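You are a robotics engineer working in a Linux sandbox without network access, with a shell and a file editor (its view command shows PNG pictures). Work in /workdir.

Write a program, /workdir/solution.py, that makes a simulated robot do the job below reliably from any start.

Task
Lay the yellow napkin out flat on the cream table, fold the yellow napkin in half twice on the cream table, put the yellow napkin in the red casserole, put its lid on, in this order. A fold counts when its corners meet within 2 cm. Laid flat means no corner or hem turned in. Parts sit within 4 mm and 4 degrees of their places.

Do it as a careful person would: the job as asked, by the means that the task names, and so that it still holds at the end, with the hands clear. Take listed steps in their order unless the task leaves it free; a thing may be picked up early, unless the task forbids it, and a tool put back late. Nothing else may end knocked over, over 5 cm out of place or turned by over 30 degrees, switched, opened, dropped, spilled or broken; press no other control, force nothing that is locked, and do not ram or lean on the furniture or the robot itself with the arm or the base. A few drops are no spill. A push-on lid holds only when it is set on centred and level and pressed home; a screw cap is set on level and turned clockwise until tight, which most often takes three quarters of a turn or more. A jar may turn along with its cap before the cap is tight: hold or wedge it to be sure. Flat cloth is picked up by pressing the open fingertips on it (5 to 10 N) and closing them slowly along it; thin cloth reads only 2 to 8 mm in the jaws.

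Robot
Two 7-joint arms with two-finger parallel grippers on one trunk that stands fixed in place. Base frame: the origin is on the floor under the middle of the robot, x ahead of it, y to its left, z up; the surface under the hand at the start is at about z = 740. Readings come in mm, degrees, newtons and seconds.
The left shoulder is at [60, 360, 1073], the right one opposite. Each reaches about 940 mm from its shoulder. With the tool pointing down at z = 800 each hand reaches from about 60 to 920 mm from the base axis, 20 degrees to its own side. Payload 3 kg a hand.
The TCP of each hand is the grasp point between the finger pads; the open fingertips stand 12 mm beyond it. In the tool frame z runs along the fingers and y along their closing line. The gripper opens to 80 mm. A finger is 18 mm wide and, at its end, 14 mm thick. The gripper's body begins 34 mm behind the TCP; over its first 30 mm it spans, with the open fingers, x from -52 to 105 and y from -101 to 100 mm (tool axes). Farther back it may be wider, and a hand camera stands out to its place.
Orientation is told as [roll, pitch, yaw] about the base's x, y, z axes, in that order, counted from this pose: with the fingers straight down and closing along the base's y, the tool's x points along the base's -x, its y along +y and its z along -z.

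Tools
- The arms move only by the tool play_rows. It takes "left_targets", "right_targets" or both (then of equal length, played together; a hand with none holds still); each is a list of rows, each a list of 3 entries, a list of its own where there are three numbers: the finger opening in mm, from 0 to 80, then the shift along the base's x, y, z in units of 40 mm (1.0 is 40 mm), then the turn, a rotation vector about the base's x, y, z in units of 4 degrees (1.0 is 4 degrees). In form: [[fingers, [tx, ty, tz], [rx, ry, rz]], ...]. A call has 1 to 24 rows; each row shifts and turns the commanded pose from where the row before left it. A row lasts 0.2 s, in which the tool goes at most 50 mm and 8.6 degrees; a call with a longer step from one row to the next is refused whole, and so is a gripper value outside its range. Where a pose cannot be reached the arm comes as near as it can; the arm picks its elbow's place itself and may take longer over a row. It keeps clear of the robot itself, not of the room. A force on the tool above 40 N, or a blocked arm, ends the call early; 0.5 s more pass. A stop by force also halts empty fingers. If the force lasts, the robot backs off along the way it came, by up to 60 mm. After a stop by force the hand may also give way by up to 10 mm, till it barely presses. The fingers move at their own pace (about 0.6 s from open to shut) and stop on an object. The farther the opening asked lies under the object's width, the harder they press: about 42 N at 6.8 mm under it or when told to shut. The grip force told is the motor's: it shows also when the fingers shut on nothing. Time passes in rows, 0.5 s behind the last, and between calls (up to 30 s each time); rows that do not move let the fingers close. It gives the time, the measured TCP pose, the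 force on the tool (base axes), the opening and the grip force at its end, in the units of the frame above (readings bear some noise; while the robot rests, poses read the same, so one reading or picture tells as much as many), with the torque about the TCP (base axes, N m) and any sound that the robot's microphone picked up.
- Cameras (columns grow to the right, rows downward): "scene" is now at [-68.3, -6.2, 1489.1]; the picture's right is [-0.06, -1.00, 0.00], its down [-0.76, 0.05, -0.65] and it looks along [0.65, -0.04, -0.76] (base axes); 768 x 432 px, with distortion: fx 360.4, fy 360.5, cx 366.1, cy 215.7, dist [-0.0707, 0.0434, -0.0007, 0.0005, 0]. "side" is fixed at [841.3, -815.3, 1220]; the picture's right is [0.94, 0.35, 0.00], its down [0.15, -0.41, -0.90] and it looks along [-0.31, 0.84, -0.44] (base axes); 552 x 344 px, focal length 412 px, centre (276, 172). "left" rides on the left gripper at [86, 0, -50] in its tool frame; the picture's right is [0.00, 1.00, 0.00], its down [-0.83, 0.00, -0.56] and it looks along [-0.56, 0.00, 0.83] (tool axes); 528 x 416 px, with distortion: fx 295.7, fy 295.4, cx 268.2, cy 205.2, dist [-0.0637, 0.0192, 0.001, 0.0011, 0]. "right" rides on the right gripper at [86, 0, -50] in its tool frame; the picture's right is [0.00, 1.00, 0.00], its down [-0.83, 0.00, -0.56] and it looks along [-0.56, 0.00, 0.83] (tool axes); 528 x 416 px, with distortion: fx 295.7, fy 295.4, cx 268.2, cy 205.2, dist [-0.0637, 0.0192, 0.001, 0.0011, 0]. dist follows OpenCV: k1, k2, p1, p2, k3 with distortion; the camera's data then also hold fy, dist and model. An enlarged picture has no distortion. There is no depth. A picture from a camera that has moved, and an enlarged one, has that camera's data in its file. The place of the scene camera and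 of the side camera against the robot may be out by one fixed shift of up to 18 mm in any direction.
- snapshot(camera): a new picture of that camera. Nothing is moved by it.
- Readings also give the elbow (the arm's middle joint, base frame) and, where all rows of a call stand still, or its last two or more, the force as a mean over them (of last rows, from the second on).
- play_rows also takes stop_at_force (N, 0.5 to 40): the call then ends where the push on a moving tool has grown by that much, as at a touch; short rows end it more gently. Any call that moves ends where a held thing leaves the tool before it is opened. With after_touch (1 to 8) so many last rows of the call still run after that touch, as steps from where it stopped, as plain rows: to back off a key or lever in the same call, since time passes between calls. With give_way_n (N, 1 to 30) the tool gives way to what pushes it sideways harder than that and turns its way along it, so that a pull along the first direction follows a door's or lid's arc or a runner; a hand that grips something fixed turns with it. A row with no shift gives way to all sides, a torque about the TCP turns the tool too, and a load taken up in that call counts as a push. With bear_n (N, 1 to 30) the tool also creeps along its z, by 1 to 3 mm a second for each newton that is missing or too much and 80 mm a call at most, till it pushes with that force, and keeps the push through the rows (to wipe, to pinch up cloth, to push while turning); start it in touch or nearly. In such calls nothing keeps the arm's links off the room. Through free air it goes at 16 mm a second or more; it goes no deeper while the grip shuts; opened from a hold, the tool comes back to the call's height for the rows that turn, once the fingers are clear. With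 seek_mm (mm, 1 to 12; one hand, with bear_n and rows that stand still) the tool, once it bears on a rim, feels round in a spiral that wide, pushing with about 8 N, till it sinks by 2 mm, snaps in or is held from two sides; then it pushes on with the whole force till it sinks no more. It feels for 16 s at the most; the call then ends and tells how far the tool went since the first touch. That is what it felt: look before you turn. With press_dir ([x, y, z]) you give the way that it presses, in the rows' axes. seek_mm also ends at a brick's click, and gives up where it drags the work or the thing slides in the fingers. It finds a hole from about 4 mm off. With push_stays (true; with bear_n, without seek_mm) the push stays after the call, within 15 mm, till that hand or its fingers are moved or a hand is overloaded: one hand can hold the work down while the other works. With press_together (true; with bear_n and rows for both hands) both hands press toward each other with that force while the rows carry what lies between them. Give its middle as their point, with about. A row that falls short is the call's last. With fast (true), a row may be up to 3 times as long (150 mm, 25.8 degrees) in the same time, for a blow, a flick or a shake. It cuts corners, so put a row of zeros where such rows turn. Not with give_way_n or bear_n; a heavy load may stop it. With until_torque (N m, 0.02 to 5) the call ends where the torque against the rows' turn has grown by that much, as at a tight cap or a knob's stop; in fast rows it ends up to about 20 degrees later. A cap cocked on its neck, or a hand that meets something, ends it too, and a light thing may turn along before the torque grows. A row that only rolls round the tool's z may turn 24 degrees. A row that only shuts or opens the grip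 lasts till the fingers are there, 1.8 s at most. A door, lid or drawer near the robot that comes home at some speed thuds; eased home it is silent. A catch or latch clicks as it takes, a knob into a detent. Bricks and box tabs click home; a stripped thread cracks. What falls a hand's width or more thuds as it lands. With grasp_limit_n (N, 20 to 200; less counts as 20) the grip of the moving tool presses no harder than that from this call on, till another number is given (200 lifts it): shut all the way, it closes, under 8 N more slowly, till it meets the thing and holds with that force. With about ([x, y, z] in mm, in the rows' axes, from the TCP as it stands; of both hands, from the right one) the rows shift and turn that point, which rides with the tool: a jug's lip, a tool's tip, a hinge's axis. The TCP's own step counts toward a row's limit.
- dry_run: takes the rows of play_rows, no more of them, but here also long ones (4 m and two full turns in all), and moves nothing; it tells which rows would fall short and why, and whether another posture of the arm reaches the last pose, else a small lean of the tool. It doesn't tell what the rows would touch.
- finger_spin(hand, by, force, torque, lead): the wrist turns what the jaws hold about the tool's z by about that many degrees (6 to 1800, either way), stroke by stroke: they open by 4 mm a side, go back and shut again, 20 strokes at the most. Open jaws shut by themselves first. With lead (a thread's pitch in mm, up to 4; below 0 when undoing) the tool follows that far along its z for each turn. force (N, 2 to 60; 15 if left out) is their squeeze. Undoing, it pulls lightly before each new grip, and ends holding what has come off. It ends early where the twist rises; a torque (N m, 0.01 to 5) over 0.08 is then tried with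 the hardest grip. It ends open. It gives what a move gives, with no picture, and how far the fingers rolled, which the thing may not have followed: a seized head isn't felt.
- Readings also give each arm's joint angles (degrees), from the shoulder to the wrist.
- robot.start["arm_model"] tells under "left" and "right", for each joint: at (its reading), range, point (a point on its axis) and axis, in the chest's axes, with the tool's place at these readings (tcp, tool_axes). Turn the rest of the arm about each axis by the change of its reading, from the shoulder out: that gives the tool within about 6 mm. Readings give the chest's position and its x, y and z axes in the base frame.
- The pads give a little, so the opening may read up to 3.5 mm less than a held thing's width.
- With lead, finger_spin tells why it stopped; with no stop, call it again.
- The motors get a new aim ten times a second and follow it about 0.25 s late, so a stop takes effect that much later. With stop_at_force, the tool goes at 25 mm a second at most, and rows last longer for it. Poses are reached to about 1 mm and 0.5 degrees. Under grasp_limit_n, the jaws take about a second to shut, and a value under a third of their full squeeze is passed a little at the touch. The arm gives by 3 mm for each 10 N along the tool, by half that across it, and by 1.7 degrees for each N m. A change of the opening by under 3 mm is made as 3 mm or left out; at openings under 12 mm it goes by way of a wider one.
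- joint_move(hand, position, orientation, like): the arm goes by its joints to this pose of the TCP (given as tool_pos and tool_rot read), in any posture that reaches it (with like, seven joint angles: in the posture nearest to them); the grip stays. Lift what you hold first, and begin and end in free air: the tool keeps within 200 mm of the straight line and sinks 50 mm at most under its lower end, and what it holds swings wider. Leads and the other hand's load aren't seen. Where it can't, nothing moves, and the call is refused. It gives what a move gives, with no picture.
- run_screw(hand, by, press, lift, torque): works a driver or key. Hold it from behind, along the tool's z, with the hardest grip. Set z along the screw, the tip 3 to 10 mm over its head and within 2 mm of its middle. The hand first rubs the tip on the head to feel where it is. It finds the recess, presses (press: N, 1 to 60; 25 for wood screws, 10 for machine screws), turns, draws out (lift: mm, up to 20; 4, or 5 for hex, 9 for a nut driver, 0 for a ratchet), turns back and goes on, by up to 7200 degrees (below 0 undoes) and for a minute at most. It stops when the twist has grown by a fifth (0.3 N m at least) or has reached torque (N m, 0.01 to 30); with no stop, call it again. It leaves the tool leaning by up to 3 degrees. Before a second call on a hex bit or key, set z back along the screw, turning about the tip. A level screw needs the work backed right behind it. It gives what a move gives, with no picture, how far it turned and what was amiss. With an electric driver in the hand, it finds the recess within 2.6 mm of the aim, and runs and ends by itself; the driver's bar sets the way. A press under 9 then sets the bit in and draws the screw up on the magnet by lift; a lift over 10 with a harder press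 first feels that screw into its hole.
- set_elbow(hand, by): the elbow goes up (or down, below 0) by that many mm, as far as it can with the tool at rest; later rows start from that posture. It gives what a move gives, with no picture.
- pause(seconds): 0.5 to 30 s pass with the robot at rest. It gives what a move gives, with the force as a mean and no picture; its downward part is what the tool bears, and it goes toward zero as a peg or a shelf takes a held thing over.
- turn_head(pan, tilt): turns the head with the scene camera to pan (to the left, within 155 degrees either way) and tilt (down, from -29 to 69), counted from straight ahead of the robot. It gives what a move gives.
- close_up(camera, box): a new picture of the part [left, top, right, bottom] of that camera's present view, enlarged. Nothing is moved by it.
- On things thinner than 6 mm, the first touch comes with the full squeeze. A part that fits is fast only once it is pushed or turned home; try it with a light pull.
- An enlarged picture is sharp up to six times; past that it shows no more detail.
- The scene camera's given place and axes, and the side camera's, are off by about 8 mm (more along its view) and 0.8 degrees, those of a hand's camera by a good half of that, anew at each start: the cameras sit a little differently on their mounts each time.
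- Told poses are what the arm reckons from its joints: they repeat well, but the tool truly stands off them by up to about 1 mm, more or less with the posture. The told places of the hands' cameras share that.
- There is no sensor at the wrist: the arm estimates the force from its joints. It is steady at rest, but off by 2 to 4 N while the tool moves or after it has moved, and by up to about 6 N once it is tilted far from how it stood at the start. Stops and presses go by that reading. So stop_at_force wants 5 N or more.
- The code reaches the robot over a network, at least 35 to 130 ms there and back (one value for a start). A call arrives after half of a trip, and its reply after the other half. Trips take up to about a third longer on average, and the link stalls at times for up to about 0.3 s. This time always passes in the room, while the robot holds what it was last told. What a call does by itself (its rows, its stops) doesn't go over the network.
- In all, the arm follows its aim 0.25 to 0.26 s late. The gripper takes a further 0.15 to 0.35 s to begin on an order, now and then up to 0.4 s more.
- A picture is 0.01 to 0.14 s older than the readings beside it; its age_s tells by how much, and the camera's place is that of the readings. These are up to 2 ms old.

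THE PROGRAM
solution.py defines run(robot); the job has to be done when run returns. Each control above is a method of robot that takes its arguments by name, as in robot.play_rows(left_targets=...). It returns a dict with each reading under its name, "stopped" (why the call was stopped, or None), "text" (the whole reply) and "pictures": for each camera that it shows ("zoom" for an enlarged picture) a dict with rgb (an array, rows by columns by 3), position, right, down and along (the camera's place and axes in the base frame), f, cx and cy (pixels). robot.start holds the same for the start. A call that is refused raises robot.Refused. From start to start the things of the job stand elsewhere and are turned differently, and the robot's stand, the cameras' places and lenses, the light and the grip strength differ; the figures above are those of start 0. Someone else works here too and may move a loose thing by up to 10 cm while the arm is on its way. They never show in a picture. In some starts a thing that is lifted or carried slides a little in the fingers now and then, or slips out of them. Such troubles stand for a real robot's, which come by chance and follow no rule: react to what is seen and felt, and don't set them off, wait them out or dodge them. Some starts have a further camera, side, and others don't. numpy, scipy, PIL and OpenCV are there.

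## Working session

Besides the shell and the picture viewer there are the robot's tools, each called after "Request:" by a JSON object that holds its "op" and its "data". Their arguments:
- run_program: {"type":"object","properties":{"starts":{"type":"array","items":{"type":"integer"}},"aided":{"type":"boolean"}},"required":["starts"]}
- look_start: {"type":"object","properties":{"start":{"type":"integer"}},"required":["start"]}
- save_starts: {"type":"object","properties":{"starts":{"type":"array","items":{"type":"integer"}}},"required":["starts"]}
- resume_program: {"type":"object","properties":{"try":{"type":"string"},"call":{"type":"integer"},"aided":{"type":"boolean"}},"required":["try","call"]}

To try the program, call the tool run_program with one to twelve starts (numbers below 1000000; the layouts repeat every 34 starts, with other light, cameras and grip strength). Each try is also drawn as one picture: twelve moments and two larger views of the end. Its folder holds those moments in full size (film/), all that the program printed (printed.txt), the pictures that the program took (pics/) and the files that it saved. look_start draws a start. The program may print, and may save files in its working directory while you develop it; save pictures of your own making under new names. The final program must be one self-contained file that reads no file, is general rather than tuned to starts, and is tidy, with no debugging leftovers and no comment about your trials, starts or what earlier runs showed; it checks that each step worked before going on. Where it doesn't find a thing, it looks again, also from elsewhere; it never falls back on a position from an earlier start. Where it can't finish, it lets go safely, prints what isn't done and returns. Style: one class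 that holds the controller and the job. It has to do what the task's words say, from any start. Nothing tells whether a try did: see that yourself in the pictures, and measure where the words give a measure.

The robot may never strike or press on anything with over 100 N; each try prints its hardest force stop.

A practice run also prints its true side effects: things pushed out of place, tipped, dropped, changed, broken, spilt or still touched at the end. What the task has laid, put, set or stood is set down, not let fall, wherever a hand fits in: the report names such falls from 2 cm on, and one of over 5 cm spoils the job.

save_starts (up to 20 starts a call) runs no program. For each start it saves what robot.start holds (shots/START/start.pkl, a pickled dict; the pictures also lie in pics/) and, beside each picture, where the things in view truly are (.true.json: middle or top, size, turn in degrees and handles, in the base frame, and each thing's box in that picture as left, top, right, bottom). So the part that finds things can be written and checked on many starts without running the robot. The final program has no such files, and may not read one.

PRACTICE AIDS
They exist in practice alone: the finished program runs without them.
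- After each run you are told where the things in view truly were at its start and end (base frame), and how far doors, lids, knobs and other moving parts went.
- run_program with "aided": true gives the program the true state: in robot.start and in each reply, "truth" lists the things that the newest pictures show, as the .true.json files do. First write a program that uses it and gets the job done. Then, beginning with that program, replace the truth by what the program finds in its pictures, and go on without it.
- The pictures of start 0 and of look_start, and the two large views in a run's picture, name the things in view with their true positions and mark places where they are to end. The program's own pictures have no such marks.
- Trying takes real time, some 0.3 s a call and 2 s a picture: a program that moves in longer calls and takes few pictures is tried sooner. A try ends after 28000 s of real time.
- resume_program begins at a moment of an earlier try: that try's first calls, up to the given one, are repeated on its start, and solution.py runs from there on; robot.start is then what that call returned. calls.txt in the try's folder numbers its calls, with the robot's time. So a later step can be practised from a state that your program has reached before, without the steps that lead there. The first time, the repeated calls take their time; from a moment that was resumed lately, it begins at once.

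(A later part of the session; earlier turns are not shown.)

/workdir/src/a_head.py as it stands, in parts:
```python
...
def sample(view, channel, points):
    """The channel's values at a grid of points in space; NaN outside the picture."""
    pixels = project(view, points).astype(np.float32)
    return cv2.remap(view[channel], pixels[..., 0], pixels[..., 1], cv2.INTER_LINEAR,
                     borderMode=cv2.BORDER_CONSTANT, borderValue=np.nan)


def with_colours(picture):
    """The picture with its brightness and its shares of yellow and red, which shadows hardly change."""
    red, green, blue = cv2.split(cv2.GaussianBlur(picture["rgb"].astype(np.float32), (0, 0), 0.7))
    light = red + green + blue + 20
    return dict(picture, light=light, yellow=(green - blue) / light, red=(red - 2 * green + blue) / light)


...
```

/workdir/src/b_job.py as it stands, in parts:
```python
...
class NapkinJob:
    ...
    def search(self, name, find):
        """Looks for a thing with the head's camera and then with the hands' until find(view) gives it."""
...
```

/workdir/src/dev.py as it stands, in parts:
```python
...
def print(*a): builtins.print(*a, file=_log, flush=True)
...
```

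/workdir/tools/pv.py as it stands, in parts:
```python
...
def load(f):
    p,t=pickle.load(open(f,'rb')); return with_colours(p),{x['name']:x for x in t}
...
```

View /workdir/view/m0.png

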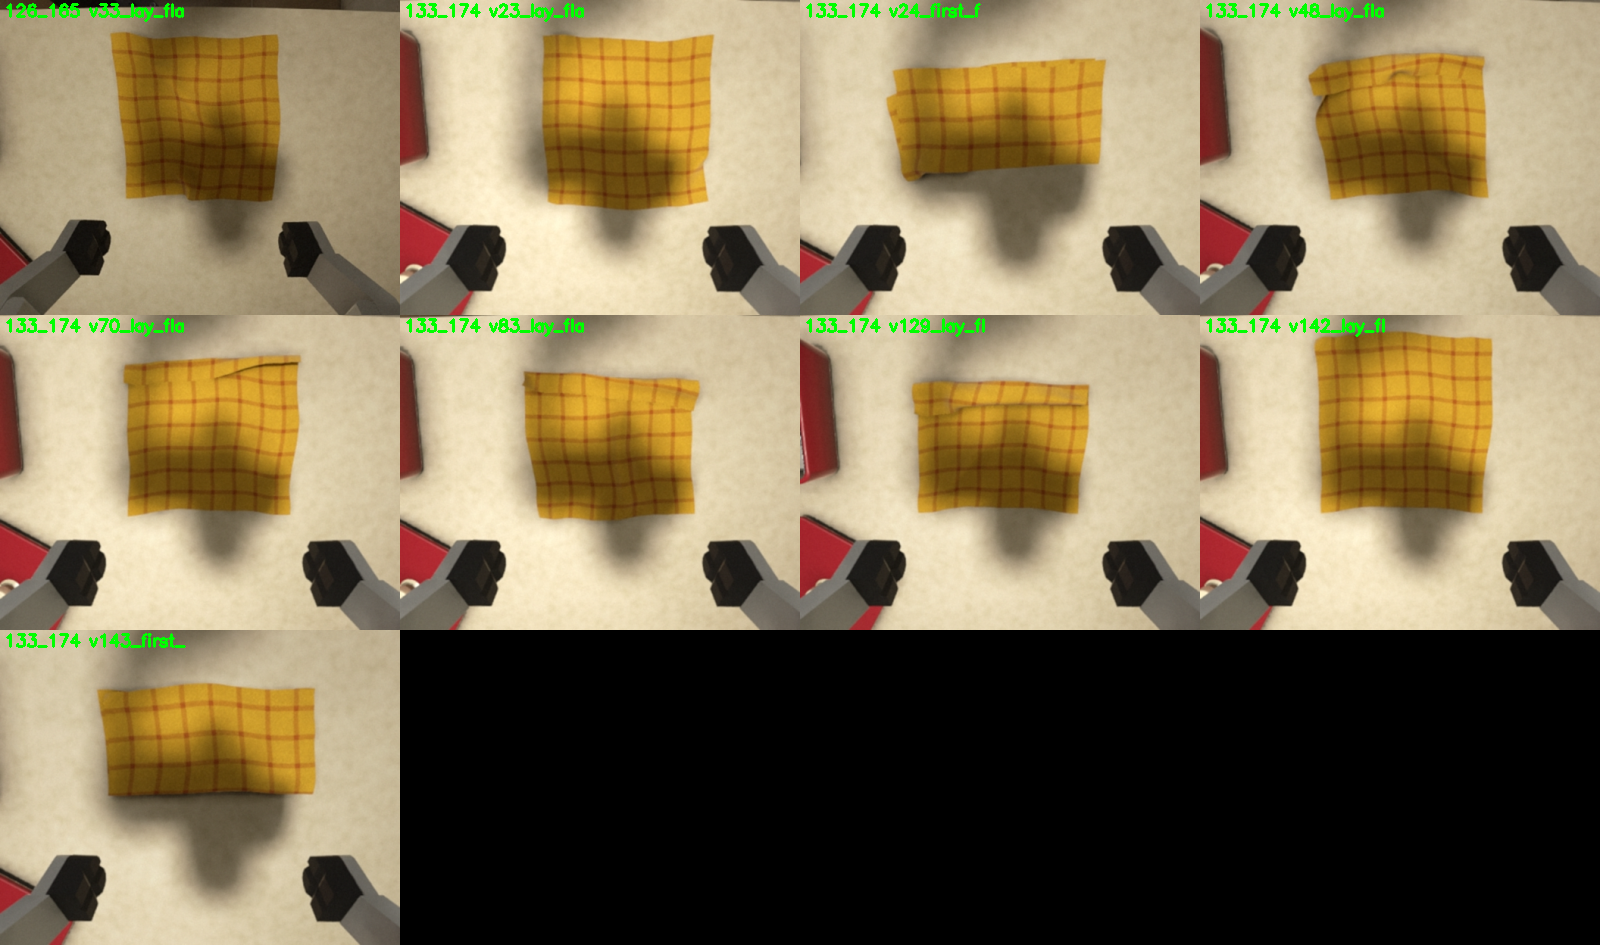

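```bash
cd /workdir && cat > tools/sheet.py <<'EOF'
import sys, glob, pickle, re, numpy as np
exec(open('/workdir/src/a_head.py').read())
for run in sys.argv[1:]:
  for d in sorted(glob.glob(f'/workdir/runs/{run}_*')):
    L = open(d + '/log.txt').read().split('\n')
    st = [eval(l[6:]) for l in L if l.startswith('STATE')]
    if not st: continue
    st = st[0]; out = []
    for f in sorted(glob.glob(d + '/v*_spread_scene.pkl'), key=lambda f: int(re.search(r'/v(\d+)_', f)[1])):
        v, _ = pickle.load(open(f, 'rb')); v = with_colours(v); k = int(re.search(r'/v(\d+)_', f)[1])
        y, far = st['line'], max(540, st['edge'] + 260)
        zs = np.arange(720, 1080, 4)
        m = sample(v, 'yellow', np.stack(np.broadcast_arrays(far, np.arange(y - 70, y + 330, 4), zs[:, None]), axis=-1)) > 0.16
        i = [i for i, l in enumerate(L) if l.startswith(f'  pic {k} ')][0]
        rest = '\n'.join(L[i:i + 14])
        if re.search(r'spread \d+ \d+ False', '\n'.join(L[i:i + 3])): continue
        res = 'DROP' if 'nowhere' in rest else 'flat' if re.search(r'^lay_flat', rest, re.M) else 'NOT'
        dr = re.search(r'draw_in .* oc (.*)', rest); oc = np.array(eval(dr[1])) if dr else np.zeros((4, 3))
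        rows = m.sum(axis=1) * 4
        out.append(f"{res} a={16 * m.sum() / 290 ** 2:.2f} low={zs[rows > 100].min()} far={np.sort(oc[:, 0])[2:] - int(st['edge'])} z={np.sort(oc[:, 2])[:2] - 740}")
    print(d.split('/')[-1], ' | '.join(out))
EOF
python3 tools/sheet.py 093 100 103 126 133 | cut -c1-330
```

```text
093_start119 NOT a=0.62 low=804 far=[176 189] z=[-95 -84]
093_start120 flat a=0.82 low=752 far=[178 201] z=[-104  -87]
093_start122 flat a=0.65 low=804 far=[181 195] z=[-106  -88]
093_start123 flat a=0.70 low=792 far=[156 191] z=[-130  -97]
093_start124 flat a=0.84 low=720 far=[186 210] z=[-98 -71]
093_start125 DROP a=0.59 low=808 far=[ -4 139] z=[-739 -739]
100_start138 flat a=0.77 low=828 far=[177 186] z=[-111 -101]
100_start139 flat a=0.76 low=792 far=[177 182] z=[-111 -109]
100_start140 flat a=0.82 low=800 far=[173 201] z=[-109  -87]
100_start141 flat a=0.84 low=780 far=[178 181] z=[-110 -108] | flat a=0.65 low=808 far=[108 178] z=[-173 -104] | flat a=0.78 low=764 far=[184 193] z=[-100  -95]
100_start142 flat a=0.76 low=796 far=[174 188] z=[-112  -97]
100_start143 flat a=0.75 low=800 far=[176 184] z=[-110 -106]
100_start144 flat a=0.77 low=780 far=[178 206] z=[-107  -80]
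100_start145 flat a=0.78 low=784 far=[180 182] z=[-110 -109]
100_start146 flat a=0.78 low=792 far=[175 182] z=[-111 -108]
100_start147 flat a=0.83 low=764 far=[167 186] z=[-115  -99]
100_start148 flat a=0.75 low=796 far=[174 184] z=[-110 -103]
100_start149 flat a=0.86 low=772 far=[176 181] z=[-111 -108]
103_start132 flat a=0.81 low=768 far=[178 183] z=[-110 -108]
103_start138 flat a=0.76 low=828 far=[177 191] z=[-112  -93]
103_start140 flat a=0.82 low=792 far=[175 182] z=[-111 -102] | NOT a=0.82 low=728 far=[154 240] z=[-99 -37] | flat a=0.80 low=796 far=[173 184] z=[-111 -104] | flat a=0.74 low=780 far=[181 193] z=[-109  -93] | flat a=0.83 low=776 far=[189 189] z=[-99 -97]
103_start141 flat a=0.83 low=784 far=[175 201] z=[-109  -89] | flat a=0.86 low=788 far=[193 204] z=[-94 -87]
103_start142 flat a=0.78 low=792 far=[174 186] z=[-111 -100]
103_start144 DROP a=0.65 low=768 far=[ -3 109] z=[-739 -739]
103_start150 flat a=0.75 low=812 far=[176 185] z=[-111 -102]
103_start151 flat a=0.73 low=800 far=[177 182] z=[-110 -108]
103_start152 flat a=0.77 low=768 far=[176 198] z=[-110  -89]
103_start153 flat a=0.69 low=828 far=[176 183] z=[-111 -109]
103_start154 flat a=0.76 low=804 far=[174 206] z=[-109  -82] | flat a=0.72 low=760 far=[171 243] z=[-105  -43] | flat a=0.69 low=772 far=[163 175] z=[-125 -114]
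103_start155 flat a=0.78 low=776 far=[179 189] z=[-111  -98]
126_start156 flat a=0.73 low=816 far=[214 217] z=[-73 -71]
126_start157 flat a=0.75 low=800 far=[209 219] z=[-76 -70]
126_start158 flat a=0.73 low=828 far=[213 219] z=[-72 -72]
126_start159 flat a=0.82 low=772 far=[209 225] z=[-72 -62]
126_start160 flat a=0.74 low=812 far=[210 222] z=[-73 -67]
126_start161 flat a=0.83 low=772 far=[208 219] z=[-74 -70]
126_start162 flat a=0.79 low=804 far=[210 216] z=[-75 -71]
126_start163 flat a=0.82 low=792 far=[210 220] z=[-72 -69]
126_start164 flat a=0.74 low=824 far=[211 235] z=[-75 -54]
126_start165 flat a=0.79 low=792 far=[210 223] z=[-72 -70] | NOT a=0.71 low=768 far=[175 214] z=[-100  -74] | flat a=0.75 low=788 far=[215 218] z=[-73 -71] | flat a=0.85 low=772 far=[213 221] z=[-74 -73]
126_start166 flat a=0.77 low=796 far=[210 225] z=[-72 -63]
126_start167 flat a=0.82 low=788 far=[210 219] z=[-74 -71]
133_start156 flat a=0.74 low=816 far=[209 223] z=[-74 -65]
133_start161 flat a=0.82 low=772 far=[215 221] z=[-73 -72]
133_start163 flat a=0.79 low=788 far=[210 220] z=[-72 -70]
133_start168 flat a=0.76 low=800 far=[210 224] z=[-71 -60]
133_start169 flat a=0.79 low=792 far=[211 224] z=[-72 -62]
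133_start170 flat a=0.73 low=828 far=[216 219] z=[-72 -70]
133_start171 flat a=0.79 low=780 far=[213 218] z=[-72 -71]
133_start172 flat a=0.79 low=796 far=[211 218] z=[-74 -71]
133_start173 flat a=0.77 low=792 far=[214 215] z=[-73 -72]
133_start174 flat a=0.69 low=836 far=[137 252] z=[-117   -2] | NOT a=0.77 low=780 far=[195 224] z=[1 1] | NOT a=0.74 low=760 far=[219 261] z=[-43   1] | NOT a=0.74 low=744 far=[205 233] z=[1 1] | NOT a=0.72 low=784 far=[183 217] z=[1 2] | flat a=0.79 low=788 far=[219 221] z=[-69 -69]
133_start175 flat a=0.86 low=788 far=[211 219] z=[-73 -71] | flat a=0.78 low=788 far=[199 217] z=[-93 -71]
133_start176 flat a=0.78 low=780 far=[214 222] z=[-74 -71]
```

```bash
cd /workdir; wc -l src/*.py; cat src/a_head.py
```

```text
  439 src/a_head.py
  728 src/b_job.py
   92 src/dev.py
 1259 total
"""Lay the napkin flat, fold it twice, put it in the casserole and put the lid on."""
import re
from contextlib import suppress
from itertools import combinations

import cv2
import numpy as np
from scipy.ndimage import binary_fill_holes, gaussian_filter1d, maximum_filter1d
from scipy.optimize import least_squares
from scipy.spatial.transform import Rotation

# The things, in mm.
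TABLE_Z = 740.0
TABLE_NOSE = 5.0
CLOTH_Z = TABLE_Z + 2
NAPKIN = 290.0
STRIP = 300.0
FIRST_STRIPE = 27.0
REAL = 0.56
POT_FLOOR_Z = TABLE_Z + 8
RIM_Z = TABLE_Z + 70
RIM_HALF = 108.0
LID_HALF = 111.0
LID_PLATE = 15.0
LID_GRIP = 17.0
LID_SINK = 9.0
KNOB = 38.0

# The robot, in mm.
HANDS = ("left", "right")
OTHER = {"left": "right", "right": "left"}
SIDE = {"left": 1, "right": -1}
SHOULDER = {"left": np.array([60.0, 360.0, 1073.0]), "right": np.array([60.0, -360.0, 1073.0])}
PARK = {"left": np.array([430.0, 590.0, 1060.0]), "right": np.array([430.0, -480.0, 1060.0])}
PARK_POSTURE = {"left": (12, -18, 18, 139, 7, 60, 28), "right": (-2, -28, -15, 148, -8, 60, -11)}
HOOK_POSTURE = {"left": (-23, 2, -10, 81, 0, 97, -33), "right": (23, 2, 10, 81, 0, 97, 33)}
CAMERA_OFFSET = np.array([-86.0, 0.0, 50.0])
CLEAR_VIEW_LEAN = 26.0
FINGERTIP = 12.0
UP = np.array([0.0, 0.0, 1.0])

# The second fold is made at this y, from an end that hangs this far over the table's edge.
FOLDING_LANE = 680.0
OVERHANG = 32.5

STEPS = ("laying the napkin flat", "the first fold", "the second fold", "putting it in the casserole", "the lid")


# ---------------------------------------------------------------- geometry

def at(point, z):
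    return np.array([point[0], point[1], z], float)


def sided(hand, x, y, z):
    """The point with its y counted toward the hand's own side."""
    return np.array([x, y * SIDE[hand], z], float)


def heading(degrees):
    return np.array([np.cos(np.radians(degrees)), np.sin(np.radians(degrees)), 0.0])


def bearing(vector):
    return float(np.degrees(np.arctan2(vector[1], vector[0])))


def span(a, b):
    """Distance between two points as seen from above."""
    return float(np.hypot(a[0] - b[0], a[1] - b[1]))


def wrap(degrees, period=360.0, middle=0.0):
    return (degrees - middle + period / 2) % period - period / 2 + middle


def turned(yaw=0.0, tilt=0.0):
    """Fingers down and turned by yaw; a positive tilt then leans the wrist forward."""
    return Rotation.from_euler("zy", [yaw, tilt], degrees=True)


def lean_and_yaw(rotation):
    """Splits the rotation into a yaw, in degrees, and the lean that follows it."""
    lean = Rotation.from_rotvec(np.cross(UP, rotation.apply(UP)))
    return lean, bearing((lean.inv() * rotation).apply(heading(0)))


def fingers(rotation):
    return rotation.apply(-UP)


def stretch(hand, point, rotation):
    """Distance from the shoulder to the wrist joint, at most 720 mm."""
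    axis = fingers(rotation)
    arm = SHOULDER[hand] - (np.asarray(point, float) - 207 * axis)
    along = arm @ axis
    return float(np.hypot(np.linalg.norm(arm - along * axis) - 88, along))


def within_reach(hand, point, rotation):
    """The rotation, with the wrist leaned toward the shoulder as far as the reach calls for."""
    axis = heading(bearing(np.asarray(point, float) - SHOULDER[hand]) - 90)
    for lean in range(46):
        leaned = Rotation.from_rotvec(lean * axis, degrees=True) * rotation
        if stretch(hand, point, leaned) < 700:
            break
    return leaned


def level_tips(hand, point, yaw):
    """Fingers down at that yaw and leaned about their closing line as far as the reach calls for,
    so that both tips touch the table alike; None if no such lean will do."""
    leaned = (turned(yaw) * turned(0, tilt) for tilt in sorted(range(-20, 21, 2), key=abs))
    return next((rotation for rotation in leaned if 310 < stretch(hand, point + 20 * UP, rotation) < 692), None)


# ---------------------------------------------------------------- pictures

def remounted(view, mount):
    """The view with its camera shifted (mm) and turned (degrees) in its own axes."""
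    axes = np.array([view["right"], view["down"], view["along"]], float)
    turn = Rotation.from_rotvec(mount[3:], degrees=True).as_matrix()
    return dict(view, eye=np.array(view["position"], float) + mount[:3] @ axes, axes=turn.T @ axes)


def lens(view):
    matrix = np.array([[view["f"], 0, view["cx"]], [0, view.get("fy", view["f"]), view["cy"]], [0, 0, 1]], float)
    return matrix, np.array(view.get("dist", np.zeros(5)), float)


def project(view, points):
    matrix, (k1, k2, p1, p2, k3) = lens(view)
    local = (np.asarray(points, float) - view["eye"]) @ view["axes"].T
    x, y = (np.clip(local[..., i] / np.maximum(local[..., 2], 1e-3), -3, 3) for i in (0, 1))
    r2 = x * x + y * y
    radial = 1 + r2 * (k1 + r2 * (k2 + r2 * k3))
    x, y = x * radial + 2 * p1 * x * y + p2 * (r2 + 2 * x * x), y * radial + p1 * (r2 + 2 * y * y) + 2 * p2 * x * y
    return np.stack([x, y, np.ones_like(x)], axis=-1) @ matrix[:2].T


def rays(view, pixels):
    flat = cv2.undistortPoints(np.asarray(pixels, float).reshape(-1, 1, 2), *lens(view))[:, 0]
    return np.c_[flat, np.ones(len(flat))] @ view["axes"]


def on_plane(view, pixels, z):
    """Where the pixels' rays meet the level plane at height z."""
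    ray = rays(view, pixels)
    return view["eye"] + ray * (z - view["eye"][2]) / np.minimum(ray[:, 2:], -1e-3)


def sample(view, channel, points):
    """The channel's values at a grid of points in space; NaN outside the picture."""
    pixels = project(view, points).astype(np.float32)
    return cv2.remap(view[channel], pixels[..., 0], pixels[..., 1], cv2.INTER_LINEAR,
                     borderMode=cv2.BORDER_CONSTANT, borderValue=np.nan)


def with_colours(picture):
    """The picture with its brightness and its shares of yellow and red, which shadows hardly change."""
    red, green, blue = cv2.split(cv2.GaussianBlur(picture["rgb"].astype(np.float32), (0, 0), 0.7))
    light = red + green + blue + 20
    return dict(picture, light=light, yellow=(green - blue) / light, red=(red - 2 * green + blue) / light)


def blobs(mask, least):
    """The mask's connected parts of at least that many pixels, the largest first."""
    count, labels, stats, _ = cv2.connectedComponentsWithStats(mask.astype(np.uint8))
    order = sorted(range(1, count), key=lambda i: -stats[i, cv2.CC_STAT_AREA])
    return [labels == i for i in order if stats[i, cv2.CC_STAT_AREA] >= least]


def border(mask):
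    contours, _ = cv2.findContours(mask.astype(np.uint8), cv2.RETR_EXTERNAL, cv2.CHAIN_APPROX_NONE)
    return max(contours, key=len)[:, 0].astype(float)


def box_around(points):
    """Middle, the two side lengths and the first side's bearing of the smallest level box."""
    middle, sides, angle = cv2.minAreaRect(np.ascontiguousarray(points[:, :2], np.float32))
    return at(middle, points[:, 2].mean()), np.array(sides), angle


def level_grid(xs, ys, z):
    return np.stack(np.broadcast_arrays(xs[:, None], ys[None, :], z), axis=-1)


def square_sides(middle, yaw, half, along, across):
    """Points along the four sides of a level square, each with a row of points across its side."""
    grid = [middle + along[:, None, None] * heading(yaw + 90 * k + 90)
            + (half + across)[None, :, None] * heading(yaw + 90 * k) for k in range(4)]
    return np.concatenate(grid)


def off_square(points, middle, yaw, half):
    """How far outside the level square's nearest side each point lies."""
    local = (points - middle) @ np.array([heading(yaw), heading(yaw + 90)]).T
    return np.abs(local).max(axis=-1) - half


# ---------------------------------------------------------------- casserole, lid and table

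def seek_square(view, z, hollow):
    """Middle and yaw of a red square at height z, a rim if hollow and else a plate; None if there is none."""
    grid = level_grid(np.arange(100, 1150, 4.0), np.arange(-900, 1300, 4.0), z)
    red = np.clip(np.nan_to_num(sample(view, "red", grid)) / 0.25, 0, 1)
    window = level_grid(*[np.arange(-192, 193, 4.0)] * 2, 0)
    best = (0.3 if hollow else 0.55, None)
    for yaw in range(-42, 48, 6):
        out = off_square(window, np.zeros(3), yaw, RIM_HALF)
        plus, minus = (abs(out) < 5, out < -15) if hollow else ((out > -40) & (out < -4), (out > 10) & (out < 25))
        score = cv2.filter2D(red, -1, plus / plus.sum() - minus / minus.sum(), borderType=cv2.BORDER_CONSTANT)
        if score.max() > best[0]:
            best = (score.max(), (grid.reshape(-1, 3)[score.argmax()], float(yaw)))
    return best[1]


def seek_rim(view):
    return seek_square(view, RIM_Z, hollow=True)


def rim_pixels(view, middle, yaw, reach):
    """Pixels on the middle line of the casserole's narrow red rim, sought near the given square."""
    across = np.arange(-reach, reach + 0.1, 0.5)
    grid = square_sides(middle, yaw, RIM_HALF, np.arange(-84.0, 85.0, 3.0), across)
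    profile = np.nan_to_num(sample(view, "red", grid), nan=1.0)
    peak = profile.max(axis=1, keepdims=True)
    band = np.maximum(profile - 0.5 * peak, 0)
    good = (peak[:, 0] > 0.12) & (band[:, [0, -1]].max(axis=1) == 0) & ((band > 0).sum(axis=1) < 18)
    if good.sum() < 60:
        return None
    weight = band[good] / band[good].sum(axis=1, keepdims=True)
    return project(view, (grid[good] * weight[..., None]).sum(axis=1))


def fit_rim(sightings, middle, yaw, free_mount):
    """The rim's middle and yaw that fit the (view, pixels) pairs, the camera's mount and the misfit."""
    def misfit(guess):
        mount = guess[3:] if free_mount else None
        errors = [off_square(on_plane(remounted(view, mount) if free_mount else view, pixels, RIM_Z),
                             at(guess, RIM_Z), guess[2], RIM_HALF) for view, pixels in sightings]
        return np.concatenate(errors + [guess[3:6] / 4.0, guess[6:] / 0.4])

    start = np.r_[middle[:2], yaw, np.zeros(6 if free_mount else 0)]
    fit = least_squares(misfit, least_squares(misfit, start).x, loss="soft_l1", f_scale=0.5)
    return at(fit.x, RIM_Z), fit.x[2], fit.x[3:], float(np.percentile(np.abs(fit.fun), 80))


def find_rim(view):
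    """The rim's middle, its yaw and its pixels; None if the view does not show it clearly."""
    square, pixels = seek_rim(view), None
    for reach in (16, 11):
        pixels = square and rim_pixels(view, *square, reach)
        square = None if pixels is None else fit_rim([(view, pixels)], *square, free_mount=False)[:2]
    return square and (*square, pixels)


def lid_edge_pixels(view, middle, turn, reach):
    """Pixels on the lid's outline, sought near the square with that middle and rotation."""
    across = np.arange(-reach, reach + 0.1, 0.5)
    flat = square_sides(np.zeros(3), 0, LID_HALF, np.arange(-88.0, 89.0, 3.0), across)
    grid = middle + flat @ turn.as_matrix().T
    profile = sample(view, "red", grid)
    inner, outer = profile[:, :6].mean(axis=1), profile[:, -6:].mean(axis=1)
    good = np.nan_to_num(inner - outer) > 0.08
    good &= np.nan_to_num(outer, nan=1.0) < 0.06
    if good.sum() < 70:
        return None
    share = (profile[good] > ((inner + outer)[good] / 2)[:, None]).mean(axis=1)
    return project(view, grid[good, 0] + (grid[good, -1] - grid[good, 0]) * share[:, None])


def fit_lid(view, middle, yaw):
    """The middle of the lid's plate and its rotation, or None where the outline does not fit."""
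    def pose(guess):
        return guess[:3], Rotation.from_rotvec(np.r_[guess[4:], 0], degrees=True) * turned(guess[3])

    def misfit(guess, ray):
        place, turn = pose(guess)
        normal = turn.apply(UP)
        hits = view["eye"] + ray * ((place - view["eye"]) @ normal / (ray @ normal))[:, None]
        return np.r_[off_square(turn.inv().apply(hits - place), np.zeros(3), 0, LID_HALF), guess[4:] / 3]

    guess = np.r_[middle, yaw, 0, 0]
    for reach in (30, 14, 7):
        pixels = lid_edge_pixels(view, *pose(guess), reach)
        if pixels is None:
            return None
        fit = least_squares(misfit, guess, args=(rays(view, pixels),), loss="soft_l1", f_scale=0.7)
        guess = fit.x
    return pose(guess) if np.percentile(np.abs(fit.fun), 70) < 1.5 else None


def table_edge(view, y):
    """The x of the table's near edge around that y: the strongest long step from dark to bright."""
    xs = np.arange(100, 600, 0.5)
    light = sample(view, "light", level_grid(xs, np.arange(y - 160, y + 160, 4.0), TABLE_Z))
    step = np.median(np.nan_to_num(gaussian_filter1d(light, 3, axis=0, order=1)), axis=1)
    return float(xs[step.argmax()]) + TABLE_NOSE if step.max() > 0.012 * np.nanpercentile(light, 90) else None


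# ---------------------------------------------------------------- the napkin

def napkin_mask(view, zoom=1):
    """The largest yellow patch, with its stripes and sheen filled in; None if there is none."""
    yellow = cv2.resize(view["yellow"], None, fx=zoom, fy=zoom, interpolation=cv2.INTER_LINEAR)
    mask = yellow > np.clip(np.median(yellow[yellow < 0.17]) + 0.085, 0.15, 0.19)
    mask = cv2.morphologyEx(mask.astype(np.uint8), cv2.MORPH_CLOSE, np.ones((2 * zoom + 1,) * 2))
    for part in blobs(mask, 150 * zoom ** 2):
        if np.percentile(yellow[part], 80) > 0.2:
            return binary_fill_holes(part)
    return None


def napkin_outline(view, z=CLOTH_Z):
    """The napkin's outline, anticlockwise in steps of 1 mm, and whether the picture shows all of it."""
    mask = napkin_mask(view, 2)
    if mask is None:
        return None, False
    pixels = border(mask)
    whole = pixels.min() > 2 and (pixels.max(axis=0) < np.array(mask.shape[::-1]) - 3).all()
    points = gaussian_filter1d(on_plane(view, (pixels - 0.5) / 2, z), 1.5, axis=0, mode="wrap")
    if cv2.contourArea(points[:, :2].astype(np.float32), oriented=True) < 0:
        points = points[::-1]
    closed = np.r_[points, points[:1]]
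    run = np.r_[0, np.cumsum(np.linalg.norm(np.diff(closed, axis=0), axis=1))]
    return np.stack([np.interp(np.arange(run[-1]), run, column) for column in closed.T], axis=1), bool(whole)


def area(outline):
    return cv2.contourArea(outline[:, :2].astype(np.float32))


def line_through(points):
    """A point on the best line through the points, and its direction from the first toward the last."""
    middle = points.mean(axis=0)
    direction = np.linalg.svd(points - middle, full_matrices=False)[2][0]
    return middle, direction * np.sign(direction @ (points[-1] - points[0]))


def stripe_corner(view, point, onward, back, reach):
    """Where, within reach of the point, the uppermost layer's corner lies by the crossing of its
    first two stripes, which run along the given edges; and how well the stripes match, up to 1."""
    offsets = np.arange(9.0 - reach, 54.0 + reach)
    stripe = np.exp(-0.5 * ((offsets[reach:-reach] - FIRST_STRIPE) / 4) ** 2).astype(np.float32)
    patch = sample(view, "red", point + offsets[:, None, None] * onward + offsets[None, :, None] * back)
    match = cv2.matchTemplate(np.nan_to_num(patch), stripe[:, None] + stripe[None, :], cv2.TM_CCOEFF_NORMED)
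    i, j = np.unravel_index(match.argmax(), match.shape)
    return point + (i - reach) * onward + (j - reach) * back, float(match.max())


def outline_corners(view, outline):
    """The outline's corners. The edge "onward" runs on anticlockwise and "back" runs back; "straight" tells
    how far each does. "real" is high at one of the napkin's own corners lying flat, by its stripes,
    and low where a fold or a tuck makes the corner."""
    count = len(outline)
    ahead, behind = np.roll(outline, -25, axis=0) - outline, outline - np.roll(outline, 25, axis=0)
    bend = np.degrees(np.arctan2(np.cross(behind, ahead)[:, 2], (behind * ahead).sum(axis=1)))
    corners = []
    for i in np.flatnonzero((bend > 45) & (bend == maximum_filter1d(bend, 41, mode="wrap"))):
        runs = [outline[(i + way * np.arange(8, count)) % count] for way in (1, -1)]
        (first, onward), (second, back) = (line_through(run[:40]) for run in runs)
        opening = np.degrees(np.arccos(np.clip(onward @ back, -1, 1)))
        if not 25 < opening < 150:
            continue
        point = first + onward * np.cross(second - first, back)[2] / np.cross(onward, back)[2]
        _, match = stripe_corner(view, point, onward, back, 4)
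        blunt = np.linalg.norm(outline - point, axis=1).min()
        real = match - max(0, abs(opening - 90) - 12) / 40 - max(0, blunt - 4) / 15
        straight = {name: np.argmax(np.abs(np.cross(run - point, edge)[:, 2]) > 6)
                    for name, run, edge in zip(("onward", "back"), runs, (onward, back))}
        corners.append({"point": point, "onward": onward, "back": back, "straight": straight, "real": real})
    return corners


def flat_corners(view, outline):
    """The four corners, anticlockwise from the near right one, if the napkin lies flat; else None."""
    corners = [corner for corner in outline_corners(view, outline) if corner["real"] > REAL]
    if len(corners) != 4 or area(outline) < 0.93 * NAPKIN ** 2:
        return None
    points = np.array([corner["point"] for corner in corners])
    points = np.roll(points, -np.argmin(points[:, 0] + points[:, 1]), axis=0)
    sides = np.linalg.norm(points - np.roll(points, 1, axis=0), axis=1)
    skew = span(points[0], points[2]) - span(points[1], points[3])
    return points if np.abs(sides - NAPKIN - 4).max() < 16 and abs(skew) < 30 else None


def box_corners(outline, yaw):
    """The corners of a roughly rectangular outline whose first side runs along about that yaw,
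    anticlockwise, from the lines along its four sides; and the bearing of the first side."""
    middle, _, angle = box_around(outline)
    yaw = wrap(angle, 90, yaw)
    starts = [int(np.argmax((outline - middle) @ heading(yaw - 135 + 90 * k))) for k in range(4)]
    corners = []
    for i in starts:
        (first, onward), (second, back) = (line_through(outline[(i + way * np.arange(12, 70)) % len(outline)])
                                           for way in (1, -1))
        crossing = np.cross(onward, back)[2]
        point = first + onward * np.cross(second - first, back)[2] / crossing if crossing > 0.7 else outline[i]
        corners.append(point)
    return np.array(corners), yaw


def folded_to(outline, corners, sides):
    """Whether the outline fills the box with these corners, and the box's sides stay in the (least, most) ranges.
    A fold that misses its edge makes a side longer."""
    lengths = np.linalg.norm(corners - np.roll(corners, -1, axis=0), axis=1)
    return abs(area(outline) / area(corners) - 1) < 0.08 and all(a < n < b for n, (a, b) in zip(lengths, sides))


def lowest_ray(view):
    """The ray to the lowest point of the hanging napkin; None if it is not in the picture."""
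    mask = napkin_mask(view)
    if mask is None:
        return None
    pixels = border(mask)
    ray = rays(view, pixels)
    ray /= np.linalg.norm(ray, axis=1, keepdims=True)
    lowest = np.argmin(ray[:, 2])
    inside = pixels[lowest].min() > 2 and (pixels[lowest] < np.array(mask.shape[::-1]) - 3).all()
    return ray[lowest] if inside else None


def meeting_point(eyes, directions):
    """The point nearest to all the rays, and how far it is from the farthest."""
    across = [np.eye(3) - np.outer(direction, direction) for direction in directions]
    point = np.linalg.solve(sum(across), sum(a @ eye for a, eye in zip(across, eyes)))
    return point, max(np.linalg.norm(a @ (point - eye)) for a, eye in zip(across, eyes))


def hanging_tip(views, hook):
    """The lowest point under the hook on which all views or, as a tip seen edge-on is lost, two agree."""
    sightings = [(view["eye"], ray) for view in views if (ray := lowest_ray(view)) is not None]
    for count, tolerance in ((3, 2.5), (2, 4.0)):
        meetings = [meeting_point(*zip(*chosen)) for chosen in combinations(sightings, count)]
        tips = [tip for tip, miss in meetings if miss < tolerance and span(tip, hook) < 150 and tip[2] < hook[2] - 130]
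        if tips:
            return min(tips, key=lambda tip: tip[2])
    return None
```

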